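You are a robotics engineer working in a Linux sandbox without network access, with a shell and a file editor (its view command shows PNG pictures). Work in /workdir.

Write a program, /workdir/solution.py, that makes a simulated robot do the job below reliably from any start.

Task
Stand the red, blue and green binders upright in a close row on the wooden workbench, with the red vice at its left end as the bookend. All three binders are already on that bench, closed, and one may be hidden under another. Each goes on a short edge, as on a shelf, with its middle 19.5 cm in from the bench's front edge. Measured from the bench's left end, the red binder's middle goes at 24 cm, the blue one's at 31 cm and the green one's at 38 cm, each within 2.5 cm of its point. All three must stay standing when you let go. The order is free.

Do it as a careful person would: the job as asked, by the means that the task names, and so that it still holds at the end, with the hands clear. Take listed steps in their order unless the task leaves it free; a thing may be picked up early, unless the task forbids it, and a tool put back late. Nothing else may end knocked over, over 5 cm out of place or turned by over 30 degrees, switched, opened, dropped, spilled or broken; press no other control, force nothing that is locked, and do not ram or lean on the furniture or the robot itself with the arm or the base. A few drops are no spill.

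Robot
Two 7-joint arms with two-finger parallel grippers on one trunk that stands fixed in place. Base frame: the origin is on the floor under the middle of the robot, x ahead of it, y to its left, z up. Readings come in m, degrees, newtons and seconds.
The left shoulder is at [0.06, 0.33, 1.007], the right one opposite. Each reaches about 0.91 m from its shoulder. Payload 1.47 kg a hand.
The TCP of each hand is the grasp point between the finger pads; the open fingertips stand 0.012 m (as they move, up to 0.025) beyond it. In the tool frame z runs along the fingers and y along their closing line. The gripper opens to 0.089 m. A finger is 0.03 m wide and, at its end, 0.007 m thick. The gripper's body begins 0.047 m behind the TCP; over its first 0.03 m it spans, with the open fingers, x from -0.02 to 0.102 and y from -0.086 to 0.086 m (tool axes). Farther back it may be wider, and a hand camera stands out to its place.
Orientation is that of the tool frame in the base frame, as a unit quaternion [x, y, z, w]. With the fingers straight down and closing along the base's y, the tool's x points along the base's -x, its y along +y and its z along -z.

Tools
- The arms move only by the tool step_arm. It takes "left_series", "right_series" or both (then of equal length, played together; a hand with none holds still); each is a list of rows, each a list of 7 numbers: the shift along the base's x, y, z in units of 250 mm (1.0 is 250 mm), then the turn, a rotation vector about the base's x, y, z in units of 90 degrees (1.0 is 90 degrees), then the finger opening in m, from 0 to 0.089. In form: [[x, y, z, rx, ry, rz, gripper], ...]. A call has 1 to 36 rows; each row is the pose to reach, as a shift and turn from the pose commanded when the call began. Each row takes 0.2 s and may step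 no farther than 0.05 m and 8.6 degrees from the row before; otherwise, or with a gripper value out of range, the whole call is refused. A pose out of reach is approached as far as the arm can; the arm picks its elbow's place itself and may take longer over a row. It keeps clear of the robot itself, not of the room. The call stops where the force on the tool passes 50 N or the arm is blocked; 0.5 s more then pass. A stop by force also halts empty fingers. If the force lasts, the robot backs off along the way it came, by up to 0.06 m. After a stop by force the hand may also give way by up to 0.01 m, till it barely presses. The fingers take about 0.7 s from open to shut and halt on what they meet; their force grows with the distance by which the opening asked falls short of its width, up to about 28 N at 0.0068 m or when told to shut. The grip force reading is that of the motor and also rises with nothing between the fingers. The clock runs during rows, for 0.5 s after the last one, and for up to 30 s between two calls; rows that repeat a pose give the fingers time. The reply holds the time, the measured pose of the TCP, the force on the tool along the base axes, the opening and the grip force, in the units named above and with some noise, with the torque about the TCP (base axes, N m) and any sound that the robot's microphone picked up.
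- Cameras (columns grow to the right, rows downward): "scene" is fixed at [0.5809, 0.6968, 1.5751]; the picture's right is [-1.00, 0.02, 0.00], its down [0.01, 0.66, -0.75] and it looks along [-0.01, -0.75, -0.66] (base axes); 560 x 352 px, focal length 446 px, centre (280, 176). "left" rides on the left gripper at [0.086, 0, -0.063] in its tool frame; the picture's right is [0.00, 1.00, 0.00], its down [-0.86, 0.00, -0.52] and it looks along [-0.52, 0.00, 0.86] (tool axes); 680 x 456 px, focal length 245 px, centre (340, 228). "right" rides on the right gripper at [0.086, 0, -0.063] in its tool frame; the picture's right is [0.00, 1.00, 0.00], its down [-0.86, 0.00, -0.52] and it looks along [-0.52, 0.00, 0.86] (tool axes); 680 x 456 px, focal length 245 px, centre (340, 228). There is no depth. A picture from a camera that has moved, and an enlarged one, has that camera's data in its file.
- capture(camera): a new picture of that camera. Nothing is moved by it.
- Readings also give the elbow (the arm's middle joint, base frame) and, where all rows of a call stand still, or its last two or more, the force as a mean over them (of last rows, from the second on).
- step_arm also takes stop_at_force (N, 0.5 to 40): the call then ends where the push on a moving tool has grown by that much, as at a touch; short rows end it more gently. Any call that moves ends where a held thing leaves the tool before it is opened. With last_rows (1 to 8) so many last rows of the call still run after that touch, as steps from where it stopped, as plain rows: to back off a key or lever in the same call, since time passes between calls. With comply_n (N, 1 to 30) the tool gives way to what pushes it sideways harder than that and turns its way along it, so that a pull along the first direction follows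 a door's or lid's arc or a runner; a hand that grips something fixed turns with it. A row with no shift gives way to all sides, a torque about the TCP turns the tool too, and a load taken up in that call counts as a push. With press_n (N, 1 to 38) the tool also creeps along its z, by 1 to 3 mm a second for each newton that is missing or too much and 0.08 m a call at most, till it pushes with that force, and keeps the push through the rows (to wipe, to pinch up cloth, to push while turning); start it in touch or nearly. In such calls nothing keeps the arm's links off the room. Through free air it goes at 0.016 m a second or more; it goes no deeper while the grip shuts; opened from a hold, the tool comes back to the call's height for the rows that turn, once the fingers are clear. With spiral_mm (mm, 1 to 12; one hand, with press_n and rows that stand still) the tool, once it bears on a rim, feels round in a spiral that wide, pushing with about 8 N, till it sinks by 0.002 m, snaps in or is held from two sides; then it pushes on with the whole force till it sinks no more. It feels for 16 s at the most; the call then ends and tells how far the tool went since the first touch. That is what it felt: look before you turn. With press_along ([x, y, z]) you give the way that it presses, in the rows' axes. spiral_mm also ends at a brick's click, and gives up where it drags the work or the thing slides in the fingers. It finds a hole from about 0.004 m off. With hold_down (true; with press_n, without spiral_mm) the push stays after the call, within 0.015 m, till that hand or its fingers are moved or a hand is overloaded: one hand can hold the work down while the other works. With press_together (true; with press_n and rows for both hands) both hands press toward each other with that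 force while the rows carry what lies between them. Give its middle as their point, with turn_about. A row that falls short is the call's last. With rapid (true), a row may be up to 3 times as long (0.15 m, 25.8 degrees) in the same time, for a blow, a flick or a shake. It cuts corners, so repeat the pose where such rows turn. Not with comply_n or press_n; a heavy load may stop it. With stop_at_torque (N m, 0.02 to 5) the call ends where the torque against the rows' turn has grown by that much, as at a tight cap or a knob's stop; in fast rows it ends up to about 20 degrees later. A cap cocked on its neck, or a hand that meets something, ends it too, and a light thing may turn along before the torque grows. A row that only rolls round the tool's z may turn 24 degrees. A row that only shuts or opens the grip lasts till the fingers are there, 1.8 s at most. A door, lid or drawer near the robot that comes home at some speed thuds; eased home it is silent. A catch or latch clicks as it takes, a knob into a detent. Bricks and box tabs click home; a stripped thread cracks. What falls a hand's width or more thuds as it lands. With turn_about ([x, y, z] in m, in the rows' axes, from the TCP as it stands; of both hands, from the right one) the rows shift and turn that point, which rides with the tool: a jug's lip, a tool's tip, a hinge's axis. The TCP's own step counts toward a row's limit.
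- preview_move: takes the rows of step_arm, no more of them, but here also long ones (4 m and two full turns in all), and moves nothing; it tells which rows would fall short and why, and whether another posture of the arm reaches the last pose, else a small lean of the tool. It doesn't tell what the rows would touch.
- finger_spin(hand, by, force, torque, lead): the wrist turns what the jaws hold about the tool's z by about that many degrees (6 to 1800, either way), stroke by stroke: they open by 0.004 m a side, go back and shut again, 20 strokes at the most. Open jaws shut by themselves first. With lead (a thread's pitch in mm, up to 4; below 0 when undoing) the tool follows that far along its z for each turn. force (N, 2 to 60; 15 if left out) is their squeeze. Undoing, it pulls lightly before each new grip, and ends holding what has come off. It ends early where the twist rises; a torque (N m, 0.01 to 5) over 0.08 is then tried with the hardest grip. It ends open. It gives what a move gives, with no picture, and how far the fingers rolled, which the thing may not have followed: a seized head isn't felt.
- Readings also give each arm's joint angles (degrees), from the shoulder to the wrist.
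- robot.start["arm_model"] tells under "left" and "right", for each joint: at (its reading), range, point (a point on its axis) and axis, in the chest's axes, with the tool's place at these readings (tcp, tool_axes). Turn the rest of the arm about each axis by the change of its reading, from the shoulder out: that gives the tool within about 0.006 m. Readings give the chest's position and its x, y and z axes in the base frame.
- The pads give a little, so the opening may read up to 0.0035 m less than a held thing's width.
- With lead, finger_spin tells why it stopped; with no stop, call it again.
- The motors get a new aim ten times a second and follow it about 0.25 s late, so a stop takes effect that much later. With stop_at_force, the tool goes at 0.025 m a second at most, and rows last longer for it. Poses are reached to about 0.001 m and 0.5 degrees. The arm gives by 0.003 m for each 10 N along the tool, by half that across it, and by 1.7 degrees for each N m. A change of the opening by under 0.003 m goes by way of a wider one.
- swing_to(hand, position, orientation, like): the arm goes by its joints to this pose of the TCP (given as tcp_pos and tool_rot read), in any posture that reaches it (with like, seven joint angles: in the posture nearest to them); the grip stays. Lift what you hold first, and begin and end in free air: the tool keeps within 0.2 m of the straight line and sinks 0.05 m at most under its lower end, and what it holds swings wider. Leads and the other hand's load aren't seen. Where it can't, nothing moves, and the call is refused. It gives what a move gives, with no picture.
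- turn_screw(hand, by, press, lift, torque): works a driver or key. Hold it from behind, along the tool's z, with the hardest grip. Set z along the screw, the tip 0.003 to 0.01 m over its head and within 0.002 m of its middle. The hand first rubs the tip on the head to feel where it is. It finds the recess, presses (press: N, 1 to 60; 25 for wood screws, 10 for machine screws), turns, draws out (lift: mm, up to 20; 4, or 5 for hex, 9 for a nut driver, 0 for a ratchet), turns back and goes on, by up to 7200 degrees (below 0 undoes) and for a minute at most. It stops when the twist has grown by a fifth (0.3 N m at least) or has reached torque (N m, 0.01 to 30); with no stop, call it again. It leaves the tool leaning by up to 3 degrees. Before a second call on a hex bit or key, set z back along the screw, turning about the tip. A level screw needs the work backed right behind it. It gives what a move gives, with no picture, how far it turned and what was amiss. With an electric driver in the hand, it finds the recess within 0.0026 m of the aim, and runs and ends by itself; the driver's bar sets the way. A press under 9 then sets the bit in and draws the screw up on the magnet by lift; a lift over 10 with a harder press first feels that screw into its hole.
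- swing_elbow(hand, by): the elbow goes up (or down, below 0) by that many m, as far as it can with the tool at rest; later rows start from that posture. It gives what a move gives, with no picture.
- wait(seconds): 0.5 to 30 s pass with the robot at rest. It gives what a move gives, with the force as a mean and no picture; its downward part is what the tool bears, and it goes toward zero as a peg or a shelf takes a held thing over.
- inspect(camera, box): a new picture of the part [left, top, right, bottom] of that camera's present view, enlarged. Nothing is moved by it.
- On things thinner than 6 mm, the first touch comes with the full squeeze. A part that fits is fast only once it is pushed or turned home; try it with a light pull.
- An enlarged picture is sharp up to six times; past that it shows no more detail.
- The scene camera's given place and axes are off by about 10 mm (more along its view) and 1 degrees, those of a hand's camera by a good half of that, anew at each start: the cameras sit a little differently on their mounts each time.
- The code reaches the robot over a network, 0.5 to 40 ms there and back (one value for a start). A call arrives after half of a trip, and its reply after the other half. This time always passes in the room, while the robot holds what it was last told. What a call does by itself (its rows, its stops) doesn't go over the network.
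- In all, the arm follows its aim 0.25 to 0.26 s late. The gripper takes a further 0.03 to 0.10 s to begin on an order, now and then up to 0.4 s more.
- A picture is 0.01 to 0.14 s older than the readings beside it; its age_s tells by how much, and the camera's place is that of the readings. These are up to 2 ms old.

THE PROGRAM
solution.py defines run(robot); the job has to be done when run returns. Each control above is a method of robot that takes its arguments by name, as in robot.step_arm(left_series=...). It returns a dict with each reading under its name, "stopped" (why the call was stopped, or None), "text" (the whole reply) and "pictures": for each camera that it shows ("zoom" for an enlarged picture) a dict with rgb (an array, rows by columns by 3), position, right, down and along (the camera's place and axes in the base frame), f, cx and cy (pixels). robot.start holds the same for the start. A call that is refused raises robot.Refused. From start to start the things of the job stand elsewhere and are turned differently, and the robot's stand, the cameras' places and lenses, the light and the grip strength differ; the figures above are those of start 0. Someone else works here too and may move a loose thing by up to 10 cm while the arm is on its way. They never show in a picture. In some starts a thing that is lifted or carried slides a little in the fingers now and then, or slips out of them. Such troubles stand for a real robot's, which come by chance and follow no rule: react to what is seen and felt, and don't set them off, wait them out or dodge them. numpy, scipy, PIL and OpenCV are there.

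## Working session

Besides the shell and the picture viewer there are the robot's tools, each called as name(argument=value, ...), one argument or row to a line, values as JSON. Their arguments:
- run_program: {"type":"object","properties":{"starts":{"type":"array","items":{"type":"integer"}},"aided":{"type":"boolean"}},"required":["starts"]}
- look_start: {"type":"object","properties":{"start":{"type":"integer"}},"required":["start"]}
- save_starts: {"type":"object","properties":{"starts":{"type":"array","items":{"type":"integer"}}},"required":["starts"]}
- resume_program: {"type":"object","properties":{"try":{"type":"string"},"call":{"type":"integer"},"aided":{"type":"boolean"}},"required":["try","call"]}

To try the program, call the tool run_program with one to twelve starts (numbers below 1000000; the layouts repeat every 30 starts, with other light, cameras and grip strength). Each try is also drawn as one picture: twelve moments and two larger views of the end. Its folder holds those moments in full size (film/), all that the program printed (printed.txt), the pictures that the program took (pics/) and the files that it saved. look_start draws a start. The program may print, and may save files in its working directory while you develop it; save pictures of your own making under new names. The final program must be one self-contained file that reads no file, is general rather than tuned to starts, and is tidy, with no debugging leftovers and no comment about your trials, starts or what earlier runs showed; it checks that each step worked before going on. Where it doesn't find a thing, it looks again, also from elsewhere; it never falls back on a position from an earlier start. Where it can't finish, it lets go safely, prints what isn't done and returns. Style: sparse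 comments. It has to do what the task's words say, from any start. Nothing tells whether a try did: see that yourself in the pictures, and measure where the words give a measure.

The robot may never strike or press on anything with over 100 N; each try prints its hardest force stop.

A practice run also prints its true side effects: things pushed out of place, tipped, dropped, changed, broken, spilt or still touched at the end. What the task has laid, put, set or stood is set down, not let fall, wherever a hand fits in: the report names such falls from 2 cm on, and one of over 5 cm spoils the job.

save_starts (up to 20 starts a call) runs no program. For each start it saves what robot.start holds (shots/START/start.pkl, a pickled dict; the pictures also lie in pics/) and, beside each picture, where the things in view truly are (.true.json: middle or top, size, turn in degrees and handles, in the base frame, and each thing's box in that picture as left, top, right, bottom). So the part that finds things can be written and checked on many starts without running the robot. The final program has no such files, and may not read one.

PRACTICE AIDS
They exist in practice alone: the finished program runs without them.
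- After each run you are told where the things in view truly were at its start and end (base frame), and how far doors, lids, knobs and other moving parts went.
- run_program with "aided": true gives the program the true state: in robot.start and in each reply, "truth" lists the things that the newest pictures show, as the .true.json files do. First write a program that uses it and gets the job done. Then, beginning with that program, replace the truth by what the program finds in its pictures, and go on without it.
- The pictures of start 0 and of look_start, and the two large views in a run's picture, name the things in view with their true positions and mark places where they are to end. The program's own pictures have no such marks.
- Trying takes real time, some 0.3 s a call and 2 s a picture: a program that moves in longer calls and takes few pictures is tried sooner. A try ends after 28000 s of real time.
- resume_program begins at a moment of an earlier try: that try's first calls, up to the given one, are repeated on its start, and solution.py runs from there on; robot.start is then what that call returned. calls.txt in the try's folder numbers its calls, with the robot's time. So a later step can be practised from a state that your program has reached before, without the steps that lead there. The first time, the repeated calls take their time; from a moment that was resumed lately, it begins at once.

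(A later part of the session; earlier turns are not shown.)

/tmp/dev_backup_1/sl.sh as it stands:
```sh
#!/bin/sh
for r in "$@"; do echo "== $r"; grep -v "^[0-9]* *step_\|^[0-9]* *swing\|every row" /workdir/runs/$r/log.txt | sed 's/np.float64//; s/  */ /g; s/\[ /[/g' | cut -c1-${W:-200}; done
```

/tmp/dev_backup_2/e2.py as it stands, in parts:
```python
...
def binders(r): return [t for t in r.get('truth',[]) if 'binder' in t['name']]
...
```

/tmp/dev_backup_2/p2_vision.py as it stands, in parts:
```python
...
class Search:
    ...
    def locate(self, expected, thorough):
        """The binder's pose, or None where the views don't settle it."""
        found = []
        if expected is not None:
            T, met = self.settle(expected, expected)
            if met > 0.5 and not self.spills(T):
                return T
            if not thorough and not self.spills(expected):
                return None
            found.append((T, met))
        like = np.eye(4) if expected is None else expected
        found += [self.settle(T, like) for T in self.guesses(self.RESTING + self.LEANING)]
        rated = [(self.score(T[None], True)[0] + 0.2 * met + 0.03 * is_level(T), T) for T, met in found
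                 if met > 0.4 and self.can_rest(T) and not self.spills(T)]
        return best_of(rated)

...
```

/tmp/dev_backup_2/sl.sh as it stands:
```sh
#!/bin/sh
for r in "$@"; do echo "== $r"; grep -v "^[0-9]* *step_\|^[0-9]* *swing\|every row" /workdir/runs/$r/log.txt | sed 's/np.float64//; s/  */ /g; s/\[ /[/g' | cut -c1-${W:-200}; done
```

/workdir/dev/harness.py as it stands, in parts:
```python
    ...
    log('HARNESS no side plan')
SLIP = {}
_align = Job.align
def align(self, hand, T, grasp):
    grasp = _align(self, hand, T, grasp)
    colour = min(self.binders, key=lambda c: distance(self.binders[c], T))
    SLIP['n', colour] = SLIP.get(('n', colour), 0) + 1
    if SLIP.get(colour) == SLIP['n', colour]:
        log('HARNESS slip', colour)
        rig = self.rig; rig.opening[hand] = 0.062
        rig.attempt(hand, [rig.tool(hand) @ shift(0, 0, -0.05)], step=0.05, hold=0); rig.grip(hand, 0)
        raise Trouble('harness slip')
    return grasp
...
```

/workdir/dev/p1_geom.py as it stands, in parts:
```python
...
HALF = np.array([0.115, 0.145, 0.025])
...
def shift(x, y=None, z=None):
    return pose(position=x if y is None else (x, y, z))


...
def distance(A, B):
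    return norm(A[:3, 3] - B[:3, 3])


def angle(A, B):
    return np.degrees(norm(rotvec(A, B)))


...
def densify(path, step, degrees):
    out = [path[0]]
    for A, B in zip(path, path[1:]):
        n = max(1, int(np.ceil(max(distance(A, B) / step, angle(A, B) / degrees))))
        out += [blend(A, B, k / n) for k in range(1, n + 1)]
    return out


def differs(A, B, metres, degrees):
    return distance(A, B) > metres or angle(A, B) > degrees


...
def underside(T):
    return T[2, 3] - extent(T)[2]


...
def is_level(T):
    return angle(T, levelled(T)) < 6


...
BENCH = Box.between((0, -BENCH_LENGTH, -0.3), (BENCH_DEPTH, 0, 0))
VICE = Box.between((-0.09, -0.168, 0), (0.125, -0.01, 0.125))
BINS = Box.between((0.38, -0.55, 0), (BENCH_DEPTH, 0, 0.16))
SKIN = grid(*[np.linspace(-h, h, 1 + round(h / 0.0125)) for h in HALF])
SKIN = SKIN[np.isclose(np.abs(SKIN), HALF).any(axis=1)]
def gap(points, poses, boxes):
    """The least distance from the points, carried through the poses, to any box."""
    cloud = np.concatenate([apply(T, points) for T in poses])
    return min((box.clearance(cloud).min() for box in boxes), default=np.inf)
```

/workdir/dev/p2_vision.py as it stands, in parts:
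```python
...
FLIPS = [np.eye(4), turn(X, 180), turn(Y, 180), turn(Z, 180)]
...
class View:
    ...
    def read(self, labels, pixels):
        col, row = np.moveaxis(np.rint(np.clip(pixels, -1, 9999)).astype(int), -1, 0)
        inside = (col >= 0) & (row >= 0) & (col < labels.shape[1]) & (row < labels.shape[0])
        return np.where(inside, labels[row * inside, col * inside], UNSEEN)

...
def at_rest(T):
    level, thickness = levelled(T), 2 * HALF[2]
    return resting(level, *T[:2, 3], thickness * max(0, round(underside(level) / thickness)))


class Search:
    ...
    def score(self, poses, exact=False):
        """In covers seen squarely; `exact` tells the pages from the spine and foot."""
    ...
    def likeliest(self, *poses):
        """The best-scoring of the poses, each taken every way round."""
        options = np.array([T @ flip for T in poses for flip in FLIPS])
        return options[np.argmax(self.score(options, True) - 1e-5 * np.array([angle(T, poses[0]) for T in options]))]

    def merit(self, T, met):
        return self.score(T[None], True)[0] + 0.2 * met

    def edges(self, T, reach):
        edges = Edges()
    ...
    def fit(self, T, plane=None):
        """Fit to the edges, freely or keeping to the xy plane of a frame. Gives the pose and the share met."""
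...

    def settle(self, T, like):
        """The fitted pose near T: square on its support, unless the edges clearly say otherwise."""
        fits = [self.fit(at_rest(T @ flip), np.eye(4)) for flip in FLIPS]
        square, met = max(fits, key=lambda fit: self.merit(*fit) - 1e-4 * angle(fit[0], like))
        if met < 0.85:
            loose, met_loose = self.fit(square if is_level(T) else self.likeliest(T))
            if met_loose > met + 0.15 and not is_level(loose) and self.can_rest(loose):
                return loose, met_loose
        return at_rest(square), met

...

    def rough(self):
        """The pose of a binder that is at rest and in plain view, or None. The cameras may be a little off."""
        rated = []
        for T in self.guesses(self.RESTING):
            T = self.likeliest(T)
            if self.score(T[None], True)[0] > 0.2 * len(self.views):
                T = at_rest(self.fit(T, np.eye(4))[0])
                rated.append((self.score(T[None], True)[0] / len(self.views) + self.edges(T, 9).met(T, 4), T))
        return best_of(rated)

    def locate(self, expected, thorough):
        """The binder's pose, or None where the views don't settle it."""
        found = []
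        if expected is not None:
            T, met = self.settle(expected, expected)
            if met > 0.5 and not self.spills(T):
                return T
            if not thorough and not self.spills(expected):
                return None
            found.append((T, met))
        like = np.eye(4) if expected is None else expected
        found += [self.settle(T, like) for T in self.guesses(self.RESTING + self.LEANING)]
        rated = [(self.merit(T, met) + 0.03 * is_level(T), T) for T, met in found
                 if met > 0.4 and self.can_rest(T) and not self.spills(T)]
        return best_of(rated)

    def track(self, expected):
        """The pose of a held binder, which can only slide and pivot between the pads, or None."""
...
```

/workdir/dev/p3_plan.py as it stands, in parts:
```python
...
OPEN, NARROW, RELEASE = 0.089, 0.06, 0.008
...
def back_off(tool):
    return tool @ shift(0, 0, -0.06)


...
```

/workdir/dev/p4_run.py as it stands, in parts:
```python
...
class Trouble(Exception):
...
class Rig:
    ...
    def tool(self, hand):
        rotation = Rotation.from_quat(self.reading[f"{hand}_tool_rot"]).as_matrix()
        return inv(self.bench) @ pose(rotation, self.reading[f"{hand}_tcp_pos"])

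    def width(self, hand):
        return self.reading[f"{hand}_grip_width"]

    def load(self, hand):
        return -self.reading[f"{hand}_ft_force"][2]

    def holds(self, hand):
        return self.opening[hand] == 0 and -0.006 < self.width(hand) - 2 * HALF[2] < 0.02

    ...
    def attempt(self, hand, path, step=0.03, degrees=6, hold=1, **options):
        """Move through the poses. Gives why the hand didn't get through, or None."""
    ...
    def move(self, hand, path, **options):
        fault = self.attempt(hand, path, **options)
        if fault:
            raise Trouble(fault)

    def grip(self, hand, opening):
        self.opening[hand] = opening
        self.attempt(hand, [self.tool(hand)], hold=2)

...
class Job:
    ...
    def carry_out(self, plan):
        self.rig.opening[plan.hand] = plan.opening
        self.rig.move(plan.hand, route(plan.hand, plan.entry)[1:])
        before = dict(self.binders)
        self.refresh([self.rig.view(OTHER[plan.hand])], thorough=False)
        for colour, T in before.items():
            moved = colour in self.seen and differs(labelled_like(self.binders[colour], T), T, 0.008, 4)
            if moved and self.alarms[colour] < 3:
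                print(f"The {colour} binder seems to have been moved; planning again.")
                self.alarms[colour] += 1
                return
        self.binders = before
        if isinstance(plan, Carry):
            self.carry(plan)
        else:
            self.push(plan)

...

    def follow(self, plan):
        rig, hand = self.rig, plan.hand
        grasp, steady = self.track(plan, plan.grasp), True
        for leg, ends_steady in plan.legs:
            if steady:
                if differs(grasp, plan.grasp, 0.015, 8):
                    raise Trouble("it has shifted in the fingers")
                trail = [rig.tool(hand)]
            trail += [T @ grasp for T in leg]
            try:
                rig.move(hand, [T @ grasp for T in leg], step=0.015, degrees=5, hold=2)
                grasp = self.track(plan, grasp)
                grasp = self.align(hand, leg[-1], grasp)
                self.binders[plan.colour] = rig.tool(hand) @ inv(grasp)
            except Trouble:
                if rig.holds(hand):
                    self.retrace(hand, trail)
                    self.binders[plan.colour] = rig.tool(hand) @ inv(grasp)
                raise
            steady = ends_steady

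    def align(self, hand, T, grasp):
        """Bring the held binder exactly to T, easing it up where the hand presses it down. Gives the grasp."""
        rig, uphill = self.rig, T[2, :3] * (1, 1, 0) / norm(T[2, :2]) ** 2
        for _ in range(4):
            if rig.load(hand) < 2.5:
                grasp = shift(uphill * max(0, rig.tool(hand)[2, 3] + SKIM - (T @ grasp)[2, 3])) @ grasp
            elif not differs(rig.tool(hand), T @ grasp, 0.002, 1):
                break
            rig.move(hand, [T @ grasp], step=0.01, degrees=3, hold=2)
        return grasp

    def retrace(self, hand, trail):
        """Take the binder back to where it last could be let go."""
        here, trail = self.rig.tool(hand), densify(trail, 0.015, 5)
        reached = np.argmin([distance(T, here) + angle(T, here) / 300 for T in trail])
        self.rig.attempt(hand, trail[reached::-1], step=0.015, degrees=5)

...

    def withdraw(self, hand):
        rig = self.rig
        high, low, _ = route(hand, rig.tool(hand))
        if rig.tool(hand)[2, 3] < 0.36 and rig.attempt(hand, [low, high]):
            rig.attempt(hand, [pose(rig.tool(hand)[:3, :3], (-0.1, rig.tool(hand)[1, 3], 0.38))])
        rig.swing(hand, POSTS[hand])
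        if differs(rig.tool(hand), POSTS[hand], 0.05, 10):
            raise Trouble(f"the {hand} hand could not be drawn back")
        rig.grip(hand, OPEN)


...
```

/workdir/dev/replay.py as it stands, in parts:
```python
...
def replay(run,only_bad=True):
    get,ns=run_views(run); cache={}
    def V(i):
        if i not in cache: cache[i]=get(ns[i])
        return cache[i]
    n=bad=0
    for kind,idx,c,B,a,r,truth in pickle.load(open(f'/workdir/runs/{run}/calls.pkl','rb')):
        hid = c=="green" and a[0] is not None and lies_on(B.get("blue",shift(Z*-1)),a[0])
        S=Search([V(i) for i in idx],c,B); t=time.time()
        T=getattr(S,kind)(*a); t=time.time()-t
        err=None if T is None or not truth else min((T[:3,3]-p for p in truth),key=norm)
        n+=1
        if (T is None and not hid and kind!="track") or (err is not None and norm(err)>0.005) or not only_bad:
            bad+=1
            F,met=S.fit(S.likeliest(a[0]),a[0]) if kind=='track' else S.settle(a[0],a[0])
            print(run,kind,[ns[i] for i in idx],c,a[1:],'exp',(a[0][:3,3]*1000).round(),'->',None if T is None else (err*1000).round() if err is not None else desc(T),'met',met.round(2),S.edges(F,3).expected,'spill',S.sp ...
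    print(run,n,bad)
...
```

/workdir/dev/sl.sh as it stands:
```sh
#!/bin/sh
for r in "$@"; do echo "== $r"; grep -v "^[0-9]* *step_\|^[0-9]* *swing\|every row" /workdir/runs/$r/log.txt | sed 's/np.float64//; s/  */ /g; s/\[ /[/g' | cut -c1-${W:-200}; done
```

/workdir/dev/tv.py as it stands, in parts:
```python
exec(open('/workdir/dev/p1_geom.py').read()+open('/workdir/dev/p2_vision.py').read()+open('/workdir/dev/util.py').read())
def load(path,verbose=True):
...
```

View /workdir/runs/026_start3/film.png

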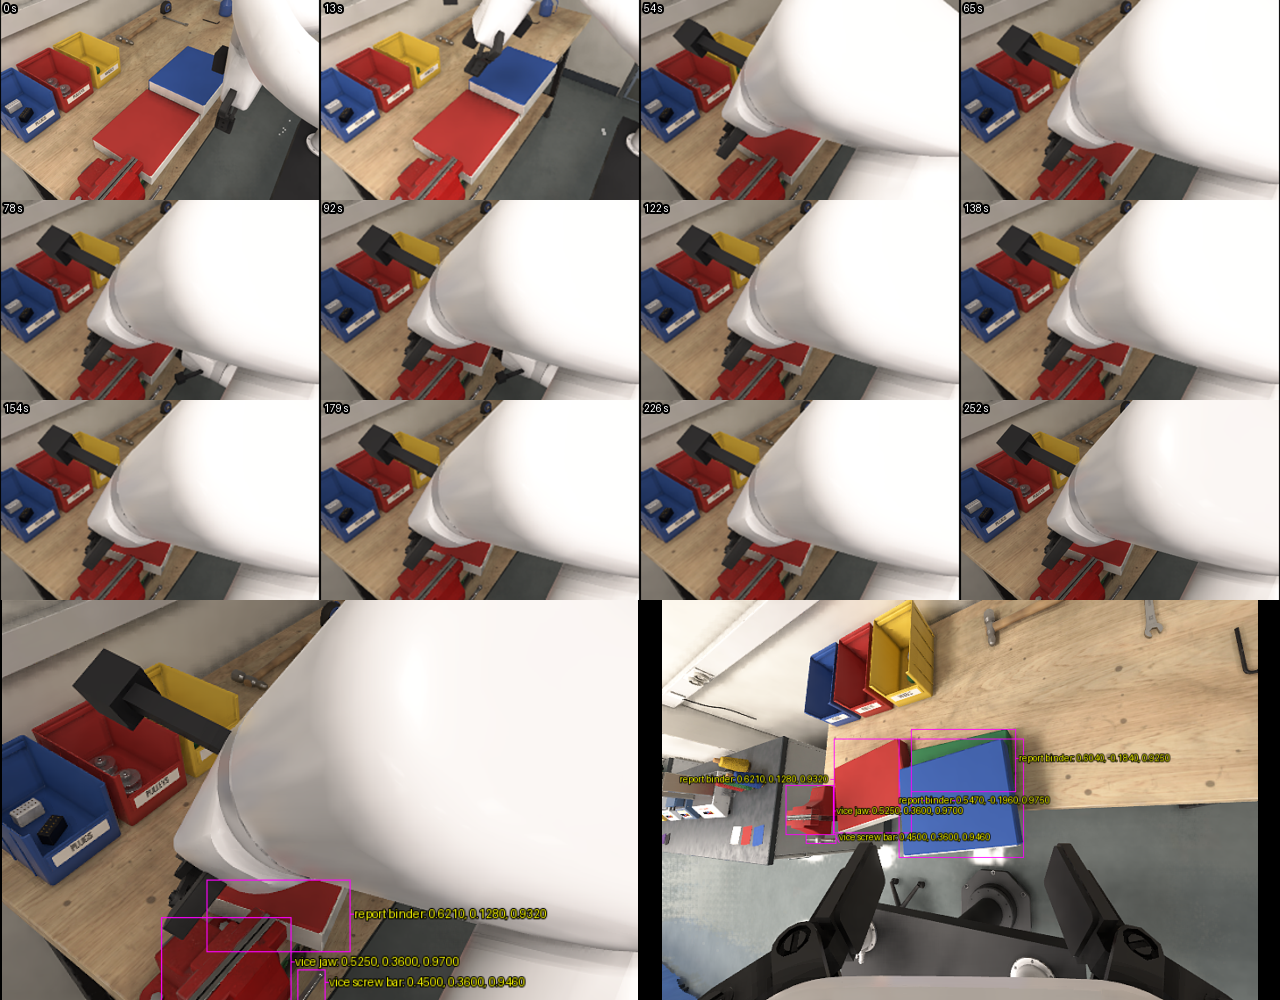

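```bash
cd /workdir && W=170 dev/sl.sh 026_start7 026_start8 | sed -n '/HARNESS slip/,/^==/p' | grep -v "preview\|REFUSED"; W=170 dev/sl.sh 026_start5 026_start1 | grep -A1 -B1 "^PLAN" | grep "^REFRESH" | sed 's/red.*| green/green/; s/ blue.*//' | paste -s -d'\n' | head -70
```

```text
HARNESS slip blue
REFRESH 2 14.8 red [194 -234 145] [-1 0 90] err [-1 2 0] | blue [36 -430 75] [10 0 0] err [1 1 9] | green [70 -612 25] [0 0 0] err [0 3 0]
PLAN ('Carry', 'blue', 'right', (0.07, 0), 0.089, (-0.094)) 0.2
REFRESH 1 2.2 red [195 -236 145] [-1 0 90] err [0 0 0] | blue [37 -423 75] [10 0 0] err [2 8 9] | green [69 -615 25] [1 0 0] err [-1 0 0]
REFRESH 2 3.6 red [194 -234 145] [-1 0 90] err [-1 2 0] | blue [61 -425 75] [9 0 0] err [0 2 10] | green [70 -612 25] [0 0 0] err [0 3 0]
PLAN ('Carry', 'blue', 'right', (0.07, -15), 0.089, (-0.094)) 0.3
REFRESH 1 2.6 red [195 -236 145] [-1 0 90] err [0 0 0] | blue [61 -418 75] [8 0 0] err [0 9 10] | green [70 -615 25] [0 0 0] err [0 0 0]
REFRESH 2 3.1 red [194 -234 145] [-1 0 90] err [-1 2 0] | blue [73 -424 75] [6 0 0] err [0 2 11] | green [70 -612 25] [0 0 0] err [0 3 0]
PLAN ('Carry', 'blue', 'right', (0.07, -15), 0.089, (-0.094)) 0.3
REFRESH 1 1.6 red [195 -235 145] [-1 0 90] err [0 1 0] | blue [74 -427 75] [6 0 -180] err [1 -1 11] | green [70 -615 25] [0 0 0] err [0 0 0]
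REFRESH 2 3.4 red [194 -234 145] [-1 0 90] err [-1 2 0] | blue [77 -424 75] [5 0 0] err [0 1 11] | green [70 -612 25] [0 0 0] err [0 3 0]
PLAN ('Carry', 'blue', 'left', (0.07, -15), 0.089, (-0.094)) 0.5
REFRESH 1 2.1 red [194 -233 145] [-1 0 90] err [-1 3 0] | blue [78 -420 61] [5 1 -14] err [1 5 -3] | green [70 -622 25] [0 0 -180] err [0 -7 0]
REFRESH 2 3.3 red [194 -235 145] [-1 0 90] err [-1 1 0] | blue [77 -424 75] [5 0 0] err [0 1 11] | green [71 -621 25] [0 0 -180] err [1 -6 0]
PLAN ('Carry', 'blue', 'left', (0.07, -15), 0.089, (-0.094)) 0.4
REFRESH 1 2.4 red [194 -233 145] [-1 0 90] err [-1 3 0] | blue [78 -420 61] [5 1 -14] err [1 5 -3] | green [70 -622 25] [0 0 -180] err [0 -7 0]
REFRESH 2 3.8 red [194 -235 145] [-1 0 90] err [-1 1 0] | blue [77 -424 75] [5 0 0] err [0 1 11] | green [71 -621 25] [0 0 -180] err [1 -6 0]
PLAN ('Carry', 'blue', 'left', (0.07, -15), 0.089, (-0.094)) 0.4
REFRESH 1 1.9 red [194 -233 145] [-1 0 90] err [-1 3 0] | blue [78 -420 61] [5 1 -14] err [1 5 -3] | green [70 -622 25] [0 0 -180] err [0 -7 0]
REFRESH 2 3.7 red [194 -235 145] [-1 0 90] err [-1 1 0] | blue [77 -424 75] [5 0 0] err [0 1 11] | green [71 -621 25] [0 0 -180] err [1 -6 0]
PLAN ('Carry', 'blue', 'left', (0.07, -15), 0.089, (-0.094)) 0.4
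REFRESH 1 2.8 red [194 -233 145] [-1 0 90] err [-1 3 0] | blue [78 -420 61] [5 1 -14] err [1 5 -3] | green [70 -622 25] [0 0 -180] err [0 -7 0]
REFRESH 2 4.5 red [194 -234 145] [-1 0 90] err [-1 2 0] | blue [89 -423 75] [3 0 0] err [0 2 11] | green [71 -621 25] [0 0 -180] err [1 -6 0]
PLAN ('Carry', 'blue', 'left', (0.07, -15), 0.089, (-0.094)) 0.6
REFRESH 1 3.0 red [194 -233 145] [-1 0 90] err [-1 3 0] | blue [90 -420 61] [3 1 -15] err [1 5 -3] | green [70 -622 25] [0 0 -180] err [0 -7 0]
REFRESH 2 19.8 red [194 -235 145] [-1 0 90] err [-1 1 0] | blue [131 -422 75] [-3 0 0] err [0 2 12] | green [69 -613 25] [-180 0 -180] err [-1 2 0]
PLAN None 0.9
== 026_start8
HARNESS slip blue
REFRESH 2 22.6 red [195 -235 145] [0 0 90] err [-1 1 0] | blue? [17 -605 73] [1 0 1] err [-72 346 48] | green [88 -949 25] [15 0 0] err [-1 2 0]
REFRESH 3 16.9 red [195 -235 145] [0 0 90] err [-1 1 0] | blue? [17 -605 73] [1 0 1] err [-72 346 48] | green [88 -949 25] [15 0 0] err [-1 2 0]
REFRESH 4 17.3 red [195 -235 145] [0 0 90] err [-1 1 0] | blue? [17 -605 73] [1 0 1] err [-72 346 48] | green [89 -949 25] [15 0 0] err [0 2 0]
PLAN ('Push', 'green', 'right', ('hook', 65), 0.089, (0.0)) 1.0
REFRESH 1 1.3 red [196 -235 145] [0 0 90] err [0 1 0] | blue? [17 -605 73] [1 0 1] err [-72 346 48] | green [89 -950 25] [15 0 0] err [0 1 0]
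REFRESH 2 10.4 red [195 -235 145] [0 0 90] err [-1 1 0] | blue? [17 -605 73] [1 0 1] err [-51 352 48] | green [67 -955 25] [15 0 0] err [-1 2 0]
REFRESH 3 15.1 red [195 -235 145] [0 0 90] err [-1 1 0] | blue? [17 -605 73] [1 0 1] err [-51 352 48] | green [67 -955 25] [15 0 0] err [-1 2 0]
REFRESH 4 18.1 red [195 -235 145] [0 0 90] err [-1 1 0] | blue? [17 -605 73] [1 0 1] err [-51 352 48] | green [68 -955 25] [15 0 0] err [0 2 0]
PLAN ('Push', 'green', 'right', ('hook', 65), 0.089, (0.0)) 1.1
REFRESH 1 1.8 red [196 -236 145] [0 0 90] err [0 0 0] | blue? [17 -605 73] [1 0 1] err [-51 352 48] | green [69 -957 25] [15 0 0] err [1 0 0]
REFRESH 2 11.8 red [195 -235 145] [0 0 90] err [-1 1 0] | blue? [17 -605 73] [1 0 1] err [-47 353 48] | green [63 -956 25] [15 0 0] err [-1 2 0]
REFRESH 3 17.3 red [195 -235 145] [0 0 90] err [-1 1 0] | blue? [17 -605 73] [1 0 1] err [-47 353 48] | green [63 -956 25] [15 0 0] err [-1 2 0]
REFRESH 4 22.1 red [195 -235 145] [0 0 90] err [-1 1 0] | blue? [17 -605 73] [1 0 1] err [-47 353 48] | green [63 -955 25] [15 0 0] err [-1 3 0]
PLAN None 0.9
REFRESH 1 1.6 green? [62 -608 25] [-1 0 0] err [-8 7 0]
REFRESH 2 3.9 green? [62 -608 25] [-1 0 0] err [-8 7 0]
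REFRESH 1 0.9 green? [62 -608 25] [-1 0 0] err [-8 7 0]
REFRESH 1 1.9 green [70 -627 25] [0 0 180] err [0 -12 0]
REFRESH 1 2.8 green [70 -627 25] [180 0 0] err [0 -12 0]
REFRESH 1 2.5 green [70 -627 25] [0 0 180] err [0 -12 0]
REFRESH 1 2.1 green [70 -627 25] [0 0 180] err [0 -12 0]
REFRESH 2 2.8 green [70 -615 25] [0 0 0] err [0 0 0]
REFRESH 1 1.5 green [70 -615 25] [0 0 0] err [0 0 0]
REFRESH 2 3.1 green [70 -618 25] [0 0 0] err [0 -1 0]
REFRESH 1 1.5 green [70 -618 25] [0 0 0] err [0 -1 0]
REFRESH 2 2.7 green [71 -618 25] [0 0 0] err [1 -1 0]
REFRESH 1 1.9 green [71 -618 25] [0 0 0] err [1 -1 0]
REFRESH 2 3.4 green [192 -386 145] [0 0 90] err [0 -1 0]
REFRESH 2 5.4 green? [60 -605 25] [0 0 0] err [-10 10 0]
REFRESH 1 1.3 green? [60 -605 25] [0 0 0] err [-10 10 0]
REFRESH 2 2.3 green [70 -613 25] [0 0 0] err [0 2 0]
REFRESH 1 1.1 green [70 -613 25] [0 0 0] err [0 2 0]
REFRESH 2 2.2 green [70 -615 25] [0 0 0] err [0 1 0]
REFRESH 1 1.5 green [69 -626 25] [0 0 -180] err [-1 -10 0]
REFRESH 2 1.8 green [70 -615 25] [0 0 0] err [0 1 0]
REFRESH 1 1.0 green [69 -626 25] [0 0 180] err [-1 -10 0]
REFRESH 2 2.3 green [70 -615 25] [0 0 0] err [0 1 0]
REFRESH 1 1.8 green [69 -626 25] [-180 0 0] err [-1 -10 0]
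REFRESH 2 3.7 green [70 -615 25] [-180 0 -180] err [0 1 0]
REFRESH 1 2.4 green [69 -626 25] [-180 0 0] err [-1 -10 0]
REFRESH 2 3.4 green [69 -615 25] [-180 0 -180] err [-1 1 0]
REFRESH 1 1.6 green [70 -616 25] [-180 0 -180] err [0 0 0]
REFRESH 2 3.1 green [69 -618 25] [-180 0 180] err [0 0 0]
REFRESH 1 1.2 green [69 -618 25] [-180 0 -180] err [0 0 0]
REFRESH 2 2.7 green [70 -618 25] [-179 0 -180] err [1 0 0]
REFRESH 1 1.7 green [70 -618 25] [-179 0 -180] err [1 0 0]
REFRESH 2 3.0 green [192 -387 145] [-1 0 90] err [-1 1 0]
```

View /workdir/runs/026_start8/film.png

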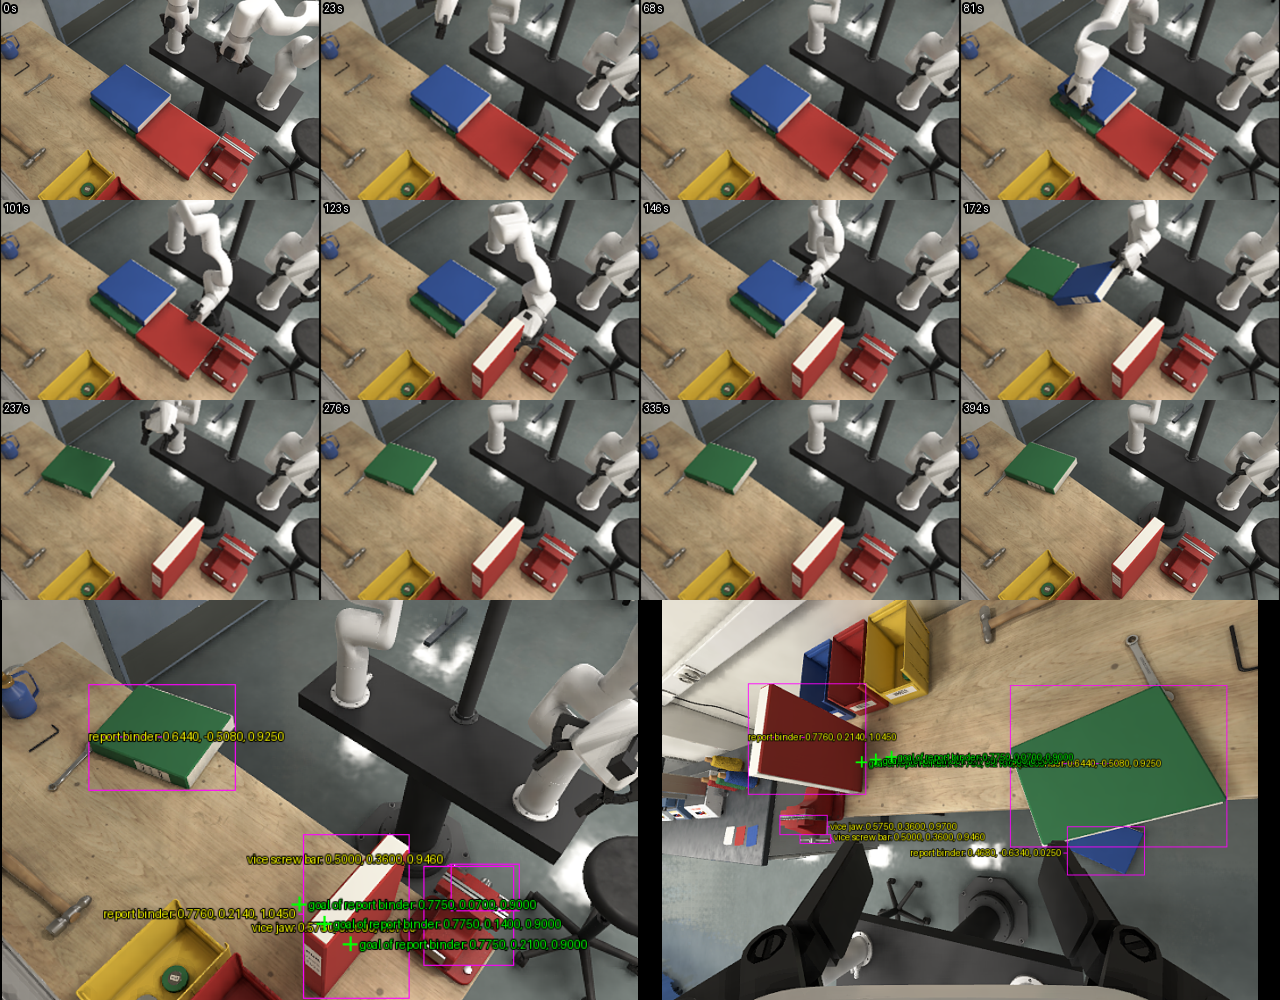

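```bash
cd /workdir && sed 's/  */ /g; s/\[ /[/g; s/ q \[[^]]*\]/ /' runs/026_start8/log.txt | grep -B4 -A14 "HARNESS slip" | cut -c1-190;  sed 's/  */ /g; s/\[ /[/g; s/ q \[[^]]*\]/ /' runs/026_start7/log.txt | grep -B6 -A4 "passe\|blocked\|50 N\|limit" | cut -c1-190 | head -40; grep -n "stopped" runs/026_start7/log.txt | cut -c1-60,150-260
```

```text
71 step_ r 156.8 [32 -606 335] [0 25 0] F [0.3, -0.2, -8.0] w 0.0501  
TRACK blue exp [87 -605 232] [0 25 90] got [87 -605 234] [0 25 90] ('err [0 1 0]', np.float64(0.94)) 0.1
73 step_ r 161.6 [66 -401 284] [0 25 0] F [0.5, 0.5, -8.5] w 0.0501  
TRACK blue exp [122 -401 181] [0 25 90] got [122 -401 184] [0 25 90] ('err [-1 1 1]', np.float64(0.9)) 0.1
HARNESS slip blue
75 step_ r 163.2 [20 -400 312] [0 24 1] F [-3.5, -0.9, 1.3] w 0.0618  
76 step_ r 164.5 [20 -400 308] [0 25 1] F [-2.7, 0.8, 1.1] w 0.0501  
77 step_ r 172.2 [-70 -545 191] [0 3 -60] F [0.0, 2.6, -4.6] w 0.0518  
78 step_ r 174.8 [-78 -536 74] [1 0 -89] F [-0.6, 2.8, -8.2] w 0.0517  
79 step_ r 177.8 [-78 -536 66] [1 0 -90] F [-0.3, 0.6, -5.2] w 0.0517  stopped in row 13 (right hand): the force on the tool changed by as mu 
80 step_ r 179.1 [-78 -537 65] [0 -1 -90] F [-1.2, 2.1, -4.5] w 0.0598  
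81 step_ r 180.7 [-138 -538 64] [0 0 -90] F [-0.1, -0.7, -4.2] w 0.0603  
82 step_ r 184.3 [-138 -400 421] [-15 0 -91] F [-0.8, 0.8, 0.0] w 0.0595  ['heard: thud, thud']
83 swing r 187.9 [-77 -837 436] [27 45 36] F [0.4, 0.0, -0.6] w 0.0595  
84 step_ r 189.5 [-77 -837 436] [27 45 36] F [-0.3, 0.2, 0.0] w 0.0884  
REFRESH 2 22.6 red [195 -235 145] [0 0 90] err [-1 1 0] | blue? [17 -605 73] [1 0 1] err [-72 346 48] | green [88 -949 25] [15 0 0] err [-1 2 0]
87 step_ l 214.1 [-14 -224 397] [-11 43 -16] F [-0.4, -0.3, -0.5] w 0.0889  
89 step_ l 216.2 [-77 -62 436] [-27 44 -36] F [0.3, -0.8, 0.1] w 0.0889  
REFRESH 3 16.9 red [195 -235 145] [0 0 90] err [-1 1 0] | blue? [17 -605 73] [1 0 1] err [-72 346 48] | green [88 -949 25] [15 0 0] err [-1 2 0]
71 step_ r 158.5 [-28 -572 288] [0 11 -29] F [1.5, -0.9, -5.5] w 0.0503  
72 step_ r 161.0 [35 -605 334] [0 26 0] F [-0.9, 0.8, -7.7] w 0.0503  
TRACK blue exp [90 -605 231] [0 26 90] got [87 -605 231] [0 26 90] ('err [0 2 0]', np.float64(0.94)) 0.1
HARNESS slip blue
74 step_ r 162.1 [-11 -605 360] [0 25 0] F [-2.3, -0.7, 0.4] w 0.0618  
75 step_ r 163.4 [-11 -604 361] [0 25 0] F [-3.3, -0.5, 2.0] w 0.0581  
76 step_ r 166.9 [-42 -557 310] [1 9 -30] F [1.3, 1.7, 2.6] w 0.0612  stopped in row 15 (right hand): the force on the tool passed its limit ['stops so far: 1, the hardest at 58 N']
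77 step_ r 168.4 [-43 -556 310] [2 8 -30] F [2.1, 2.7, 0.4] w 0.0603  stopped in row 5 (right hand): the force on the tool changed by as muc ['stops so far: 1, the hardest at 58 N']
78 step_ r 170.6 [-43 -556 310] [2 9 -30] F [-0.5, 0.1, -1.2] w 0.0679  ['stops so far: 1, the hardest at 58 N']
79 step_ r 172.3 [-101 -560 319] [1 8 -31] F [0.9, 0.1, -0.9] w 0.0678  ['stops so far: 1, the hardest at 58 N']
80 step_ r 175.3 [-101 -401 418] [-14 8 -31] F [-0.4, 0.1, 1.1] w 0.0678  ['stops so far: 1, the hardest at 58 N']
46:52   step_ r 125.8 [  99 -235  149] [0 0 0] F [-1.2, -0.7force on the tool changed by as muc 
71:76   step_ r 166.9 [ -42 -557  310] [  1   9 -30] F [1.3,orce on the tool passed its limit ['stops so far: 1, the hardest at 58 N']
72:77   step_ r 168.4 [ -43 -556  310] [  2   8 -30] F [2.1,rce on the tool changed by as muc ['stops so far: 1, the hardest at 58 N']
84:89   step_ r 205.9 [ -79 -378   74] [ 11   0 -90] F [-0.2: the force on the tool changed by as muc ['stops so far: 1, the hardest at 58 N']
96:101   step_ r 232.1 [ -68 -366   74] [ -6   0 -90] F [-0. force on the tool changed by as muc ['stops so far: 1, the hardest at 58 N']
108:113   step_ r 256.2 [ -65 -358   74] [ -8   0 -90] F [0.: the force on the tool changed by as muc ['stops so far: 1, the hardest at 58 N']
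154:159   step_ l 370.5 [ -51 -358   75] [-10   0 -90] F [-0 force on the tool changed by as much ['stops so far: 1, the hardest at 58 N']
```

```bash
cd /workdir && python3 - <<'EOF'
p='dev/p2_vision.py'; s=open(p).read()
s=s.replace('''    def merit(self, T, met):
        return self.score(T[None], True)[0] + 0.2 * met

''','')
s=s.replace("rated = [(self.merit(T, met) + 0.03 * is_level(T), T)","rated = [(self.score(T[None], True)[0] + 0.2 * met + 0.03 * is_level(T), T)")
a=s.index("    def settle("); b=s.index("    def rough(")
s=s[:a]+'''    def settle(self, T):
        """The fitted pose near T: square on its support, unless the edges clearly say otherwise."""
        T = self.likeliest(T)
        best, met = T, -1
        for flip in FLIPS:
            if met < 0.85:
                square, share = self.fit(at_rest(T @ flip), np.eye(4))
                if share > met + 0.15:
                    best, met = at_rest(square), share
        if met < 0.85 or not self.can_rest(best):
            loose, share = self.fit(best if is_level(T) else T)
            if (share > met + 0.15 or not self.can_rest(best)) and not is_level(loose) and self.can_rest(loose):
                return loose, share
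        return best, met

    def can_rest(self, T):
        """It must not be inside another binder, and something, seen or not, must bear it."""
        if gap(SKIN, [T], self.others + [BENCH]) < -0.012:
            return False
        if not is_level(T):
            return underside(T) < 0.06 and gap(SKIN, [T], self.others + [VICE, BINS]) < 0.012
        below = (*T[:2, 3], underside(T) - HALF[2])
        return underside(T) < HALF[2] or len(self.others) < 2 or gap(np.zeros((1, 3)), [shift(below)], self.others) < 0.015

'''+s[b:]
s=s.replace("self.settle(expected, expected)","self.settle(expected)")
s=s.replace('''        like = np.eye(4) if expected is None else expected
        found += [self.settle(T, like) for T''','''        found += [self.settle(T) for T''')
open(p,'w').write(s)

p='dev/p4_run.py'; s=open(p).read()
s=s.replace("T), T, 0.008, 4)","T), T, 0.015, 5)")
a=s.index("    def follow("); b=s.index("    def align(")
s=s[:a]+'''    def follow(self, plan):
        rig, hand = self.rig, plan.hand
        grasp, steady = self.track(plan, plan.grasp), True
        for leg, ends_steady in plan.legs:
            if steady:
                if differs(grasp, plan.grasp, 0.015, 8):
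                    raise Trouble("it has shifted in the fingers")
                trail = [self.binders[plan.colour]]
            trail += leg
            try:
                rig.move(hand, [T @ grasp for T in leg], step=0.015, degrees=5, hold=2)
                grasp = self.track(plan, grasp)
                grasp = self.align(hand, leg[-1], grasp)
            except Trouble:
                if rig.holds(hand):
                    grasp = self.track(plan, grasp)
                    self.retrace(hand, trail, grasp)
                raise
            finally:
                self.binders[plan.colour] = rig.tool(hand) @ inv(grasp)
            steady = ends_steady

'''+s[b:]
a=s.index("    def retrace("); b=s.index("    def withdraw(")
s=s[:a]+'''    def retrace(self, hand, trail, grasp):
        """Take the binder back to where it last could be let go."""
        here, trail = self.rig.tool(hand), [T @ grasp for T in densify(trail, 0.015, 5)]
        reached = np.argmin([distance(T, here) + angle(T, here) / 300 for T in trail])
        self.rig.attempt(hand, trail[reached::-1], step=0.015, degrees=5, stop_at_force=12)

    def let_go(self, hand):
        rig = self.rig
        if rig.holds(hand):
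            rig.attempt(hand, [shift(0, 0, -0.02) @ rig.tool(hand)], step=0.001, stop_at_force=4)
        if rig.opening[hand] == 0 and rig.width(hand) > 0.01:
            rig.grip(hand, min(OPEN, rig.width(hand) + RELEASE))
        if rig.load(hand) > 3:
            rig.grip(hand, OPEN)
        rig.attempt(hand, [back_off(rig.tool(hand))], step=0.015)

'''+s[b:]
open(p,'w').write(s)
p='dev/harness.py'; s=open(p).read()
s=s.replace('''rig = self.rig; rig.opening[hand] = 0.062
        rig.attempt(hand, [rig.tool(hand) @ shift(0, 0, -0.05)], step=0.05, hold=0); rig.grip(hand, 0)''','''rig = self.rig; rig.grip(hand, OPEN)
        rig.attempt(hand, [rig.tool(hand) @ shift(0, 0, -0.07)], step=0.02, hold=0); rig.grip(hand, 0)''')
s=s.replace("colour = min(self.binders, key=lambda c: distance(self.binders[c], T))","colour = NOW[-1]")
s=s.replace("SLIP = {}","""SLIP, NOW = {}, []
_carry = Job.carry
def carry(self, plan): NOW.append(plan.colour); _carry(self, plan)
Job.carry = carry""")
open(p,'w').write(s)
EOF
sed -i 's/S.settle(a\[0\],a\[0\])/S.settle(a[0])/' dev/replay.py; time dev/rall.sh 025_start5 025_start2 025_start8 026_start7 026_start1 026_start5 023_start22 026_start4 2>&1 | cut -c1-170
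```

```text
025_start5 locate [48] red (False,) exp [ 165. -321.   25.] -> [2. 5. 0.] met 0.86 [29. 66.  6.] spill False 0.1
025_start5 locate [78] red (False,) exp [ 135. -323.   25.] -> [2. 4. 0.] met 0.71 [21. 66.  6.] spill False 0.7
025_start5 locate [100] red (False,) exp [ 104. -324.   25.] -> [1. 6. 0.] met 0.93 [15. 60.  0.] spill False 0.1
025_start5 108 3
025_start2 68 0
025_start8 68 0
026_start7 locate [108] blue (False,) exp [  36. -430.   75.] -> [ 3. -3.  8.] met 0.93 [52. 57.  6.] spill False 0.3
026_start7 locate [122] blue (False,) exp [  61. -425.   75.] -> [ 2. -2. 10.] met 1.0 [48. 50.  6.] spill False 0.4
026_start7 locate [136] blue (False,) exp [  73. -424.   75.] -> [ 1. -2. 10.] met 1.0 [46. 50.  6.] spill False 0.4
026_start7 locate [150] blue (False,) exp [  77. -424.   75.] -> [ 1.  5. -3.] met 1.0 [56. 72. 12.] spill False 0.8
026_start7 locate [150] green (False,) exp [  70. -612.   25.] -> [ 0. -7.  0.] met 0.9 [29. 64.  0.] spill False 0.2
026_start7 locate [155, 156] green (True,) exp [  70. -622.   25.] -> [ 1. -6.  0.] met 0.93 [ 57. 104.   0.] spill False 0.2
026_start7 locate [163] blue (False,) exp [  77. -424.   75.] -> [ 1.  5. -3.] met 1.0 [56. 72. 12.] spill False 0.7
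026_start7 locate [163] green (False,) exp [  71. -621.   25.] -> [ 0. -7.  0.] met 0.9 [29. 64.  0.] spill False 0.1
026_start7 locate [167, 168] green (True,) exp [  70. -622.   25.] -> [ 1. -6.  0.] met 0.95 [ 57. 104.   0.] spill False 0.2
026_start7 locate [175] blue (False,) exp [  77. -424.   75.] -> [ 1.  5. -3.] met 1.0 [56. 72. 12.] spill False 0.7
026_start7 locate [175] green (False,) exp [  71. -621.   25.] -> [ 0. -7.  0.] met 0.9 [29. 64.  0.] spill False 0.1
026_start7 locate [180, 181] green (True,) exp [  70. -622.   25.] -> [ 1. -6.  0.] met 0.95 [ 57. 104.   0.] spill False 0.2
026_start7 locate [187] blue (False,) exp [  77. -424.   75.] -> [ 1.  5. -3.] met 1.0 [56. 72. 12.] spill False 0.8
026_start7 locate [187] green (False,) exp [  71. -621.   25.] -> [ 0. -7.  0.] met 0.9 [29. 64.  0.] spill False 0.1
026_start7 locate [194, 195] green (True,) exp [  71. -621.   25.] -> [ 1. -6.  0.] met 0.9 [ 60. 115.   6.] spill False 0.2
026_start7 locate [202] blue (False,) exp [  89. -423.   75.] -> [ 1.  5. -3.] met 1.0 [56. 72. 12.] spill False 0.8
026_start7 locate [202] green (False,) exp [  71. -621.   25.] -> [ 0. -7.  0.] met 0.84 [31. 64.  0.] spill False 0.5
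026_start7 locate [210, 211] green (True,) exp [  71. -621.   25.] -> [ 1. -6.  0.] met 0.83 [ 70. 113.   6.] spill False 0.8
026_start7 82 18
026_start1 locate [74] green (False,) exp [  70. -615.   25.] -> [ -1. -10.   0.] met 0.81 [32. 38.  0.] spill False 0.5
026_start1 locate [79, 80] green (True,) exp [  69. -626.   25.] -> [ -0. -10.   0.] met 0.7 [37. 74.  6.] spill False 0.9
026_start1 locate [85] green (False,) exp [  70. -615.   25.] -> [ -1. -10.   0.] met 0.81 [32. 38.  0.] spill False 0.5
026_start1 locate [90, 91] green (True,) exp [  69. -626.   25.] -> [ -0. -10.   0.] met 0.7 [37. 74.  6.] spill False 0.9
026_start1 locate [96] green (False,) exp [  70. -615.   25.] -> [ -1. -10.   0.] met 0.81 [32. 38.  0.] spill False 0.4
026_start1 locate [101, 102] green (True,) exp [  69. -626.   25.] -> [  0. -10.   0.] met 0.7 [37. 72.  2.] spill False 0.8
026_start1 locate [107] green (False,) exp [  70. -615.   25.] -> [ -1. -10.   0.] met 0.81 [32. 36.  0.] spill False 0.5
026_start1 82 7
026_start5 locate [47] red (False,) exp [ 166. -321.   25.] -> [2. 5. 0.] met 0.79 [29. 66.  6.] spill False 0.6
026_start5 locate [86] red (False,) exp [  81. -325.   25.] -> [2. 5. 0.] met 0.86 [14. 65.  1.] spill False 0.2
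026_start5 locate [86] green (False,) exp [  70. -615.   25.] -> [ -0. -12.   0.] met 0.84 [31. 38.  0.] spill False 0.5
026_start5 locate [104] red (False,) exp [  81. -325.   25.] -> [2. 6. 0.] met 0.86 [14. 65.  1.] spill False 0.2
026_start5 locate [104] green (False,) exp [  70. -615.   25.] -> [ -0. -12.   0.] met 0.84 [31. 36.  0.] spill False 0.5
026_start5 locate [122] red (False,) exp [  81. -325.   25.] -> [2. 6. 0.] met 0.86 [14. 65.  1.] spill False 0.1
026_start5 locate [122] green (False,) exp [  70. -615.   25.] -> [ -0. -12.   0.] met 0.84 [31. 38.  0.] spill False 0.5
026_start5 locate [140] red (False,) exp [  80. -325.   25.] -> [2. 5. 0.] met 0.8 [18. 65.  0.] spill False 0.7
026_start5 locate [140] green (False,) exp [  70. -615.   25.] -> [ -0. -12.   0.] met 0.84 [31. 38.  0.] spill False 0.6
026_start5 80 9
023_start22 47 0
026_start4 59 0
real	3m21.364s
user	6m7.547s
sys	0m6.465s
```

```bash
cd /workdir; ls; ls dev; wc -l dev/*.py; cat dev/build.sh; cat dev/scen.sh
```

```text
dev
pics
runs
sheet.py
shots
solution.py
start0
tab.py
bias.py
bias2.py
bias3.py
bias4.py
build.sh
col.py
dbg.py
e1.py
e2.py
e3.py
harness.py
k1.py
k2.py
k3.py
kin.py
lib0.py
ov.py
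p1_geom.py
p2_old.py
p2_vision.py
p3_plan.py
p4_run.py
post.sh
quiet.py
rall.sh
reach.py
replay.py
res.py
scen.py
scen.sh
sl.sh
t1.py
t2.py
t3.py
tp.py
tp2.py
tv.py
tv2.py
tv3.py
util.py
v1.py
v2.py
v3.py
v4.py
v5.py
x1.py
x2.py
x3.py
    30 dev/bias.py
    36 dev/bias2.py
    36 dev/bias3.py
    38 dev/bias4.py
    21 dev/col.py
    68 dev/dbg.py
    26 dev/e1.py
    87 dev/e2.py
    19 dev/e3.py
    38 dev/harness.py
    16 dev/k1.py
    24 dev/k2.py
    20 dev/k3.py
    30 dev/kin.py
    51 dev/lib0.py
     6 dev/ov.py
   157 dev/p1_geom.py
   318 dev/p2_old.py
   379 dev/p2_vision.py
   231 dev/p3_plan.py
   321 dev/p4_run.py
     4 dev/quiet.py
    29 dev/reach.py
    20 dev/replay.py
     1 dev/res.py
     1 dev/scen.py
     9 dev/t1.py
    14 dev/t2.py
     8 dev/t3.py
    15 dev/tp.py
     5 dev/tp2.py
    27 dev/tv.py
    27 dev/tv2.py
    18 dev/tv3.py
    46 dev/util.py
    11 dev/v1.py
    13 dev/v2.py
     8 dev/v3.py
    13 dev/v4.py
    14 dev/v5.py
    15 dev/x1.py
     9 dev/x2.py
    12 dev/x3.py
  2271 total
#!/bin/sh
cd /workdir/dev
cat p1_geom.py p2_vision.py p3_plan.py p4_run.py "$@" > ../solution.py
cd .. && python3 -c "import solution" && wc -l solution.py
#!/bin/sh
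# usage: scen.sh START 'code' START 'code' ...
cd /workdir; python3 - "$@" <<'PY'
import sys,pickle
a=sys.argv[1:]
d={tuple(pickle.load(open(f'shots/{n}/start.pkl','rb'))['left_tcp_pos']):c for n,c in zip(a[::2],a[1::2])}
open('dev/scen.py','w').write('SCENARIOS = '+repr(d)+'\n')
PY
dev/build.sh dbg.py harness.py scen.py
```

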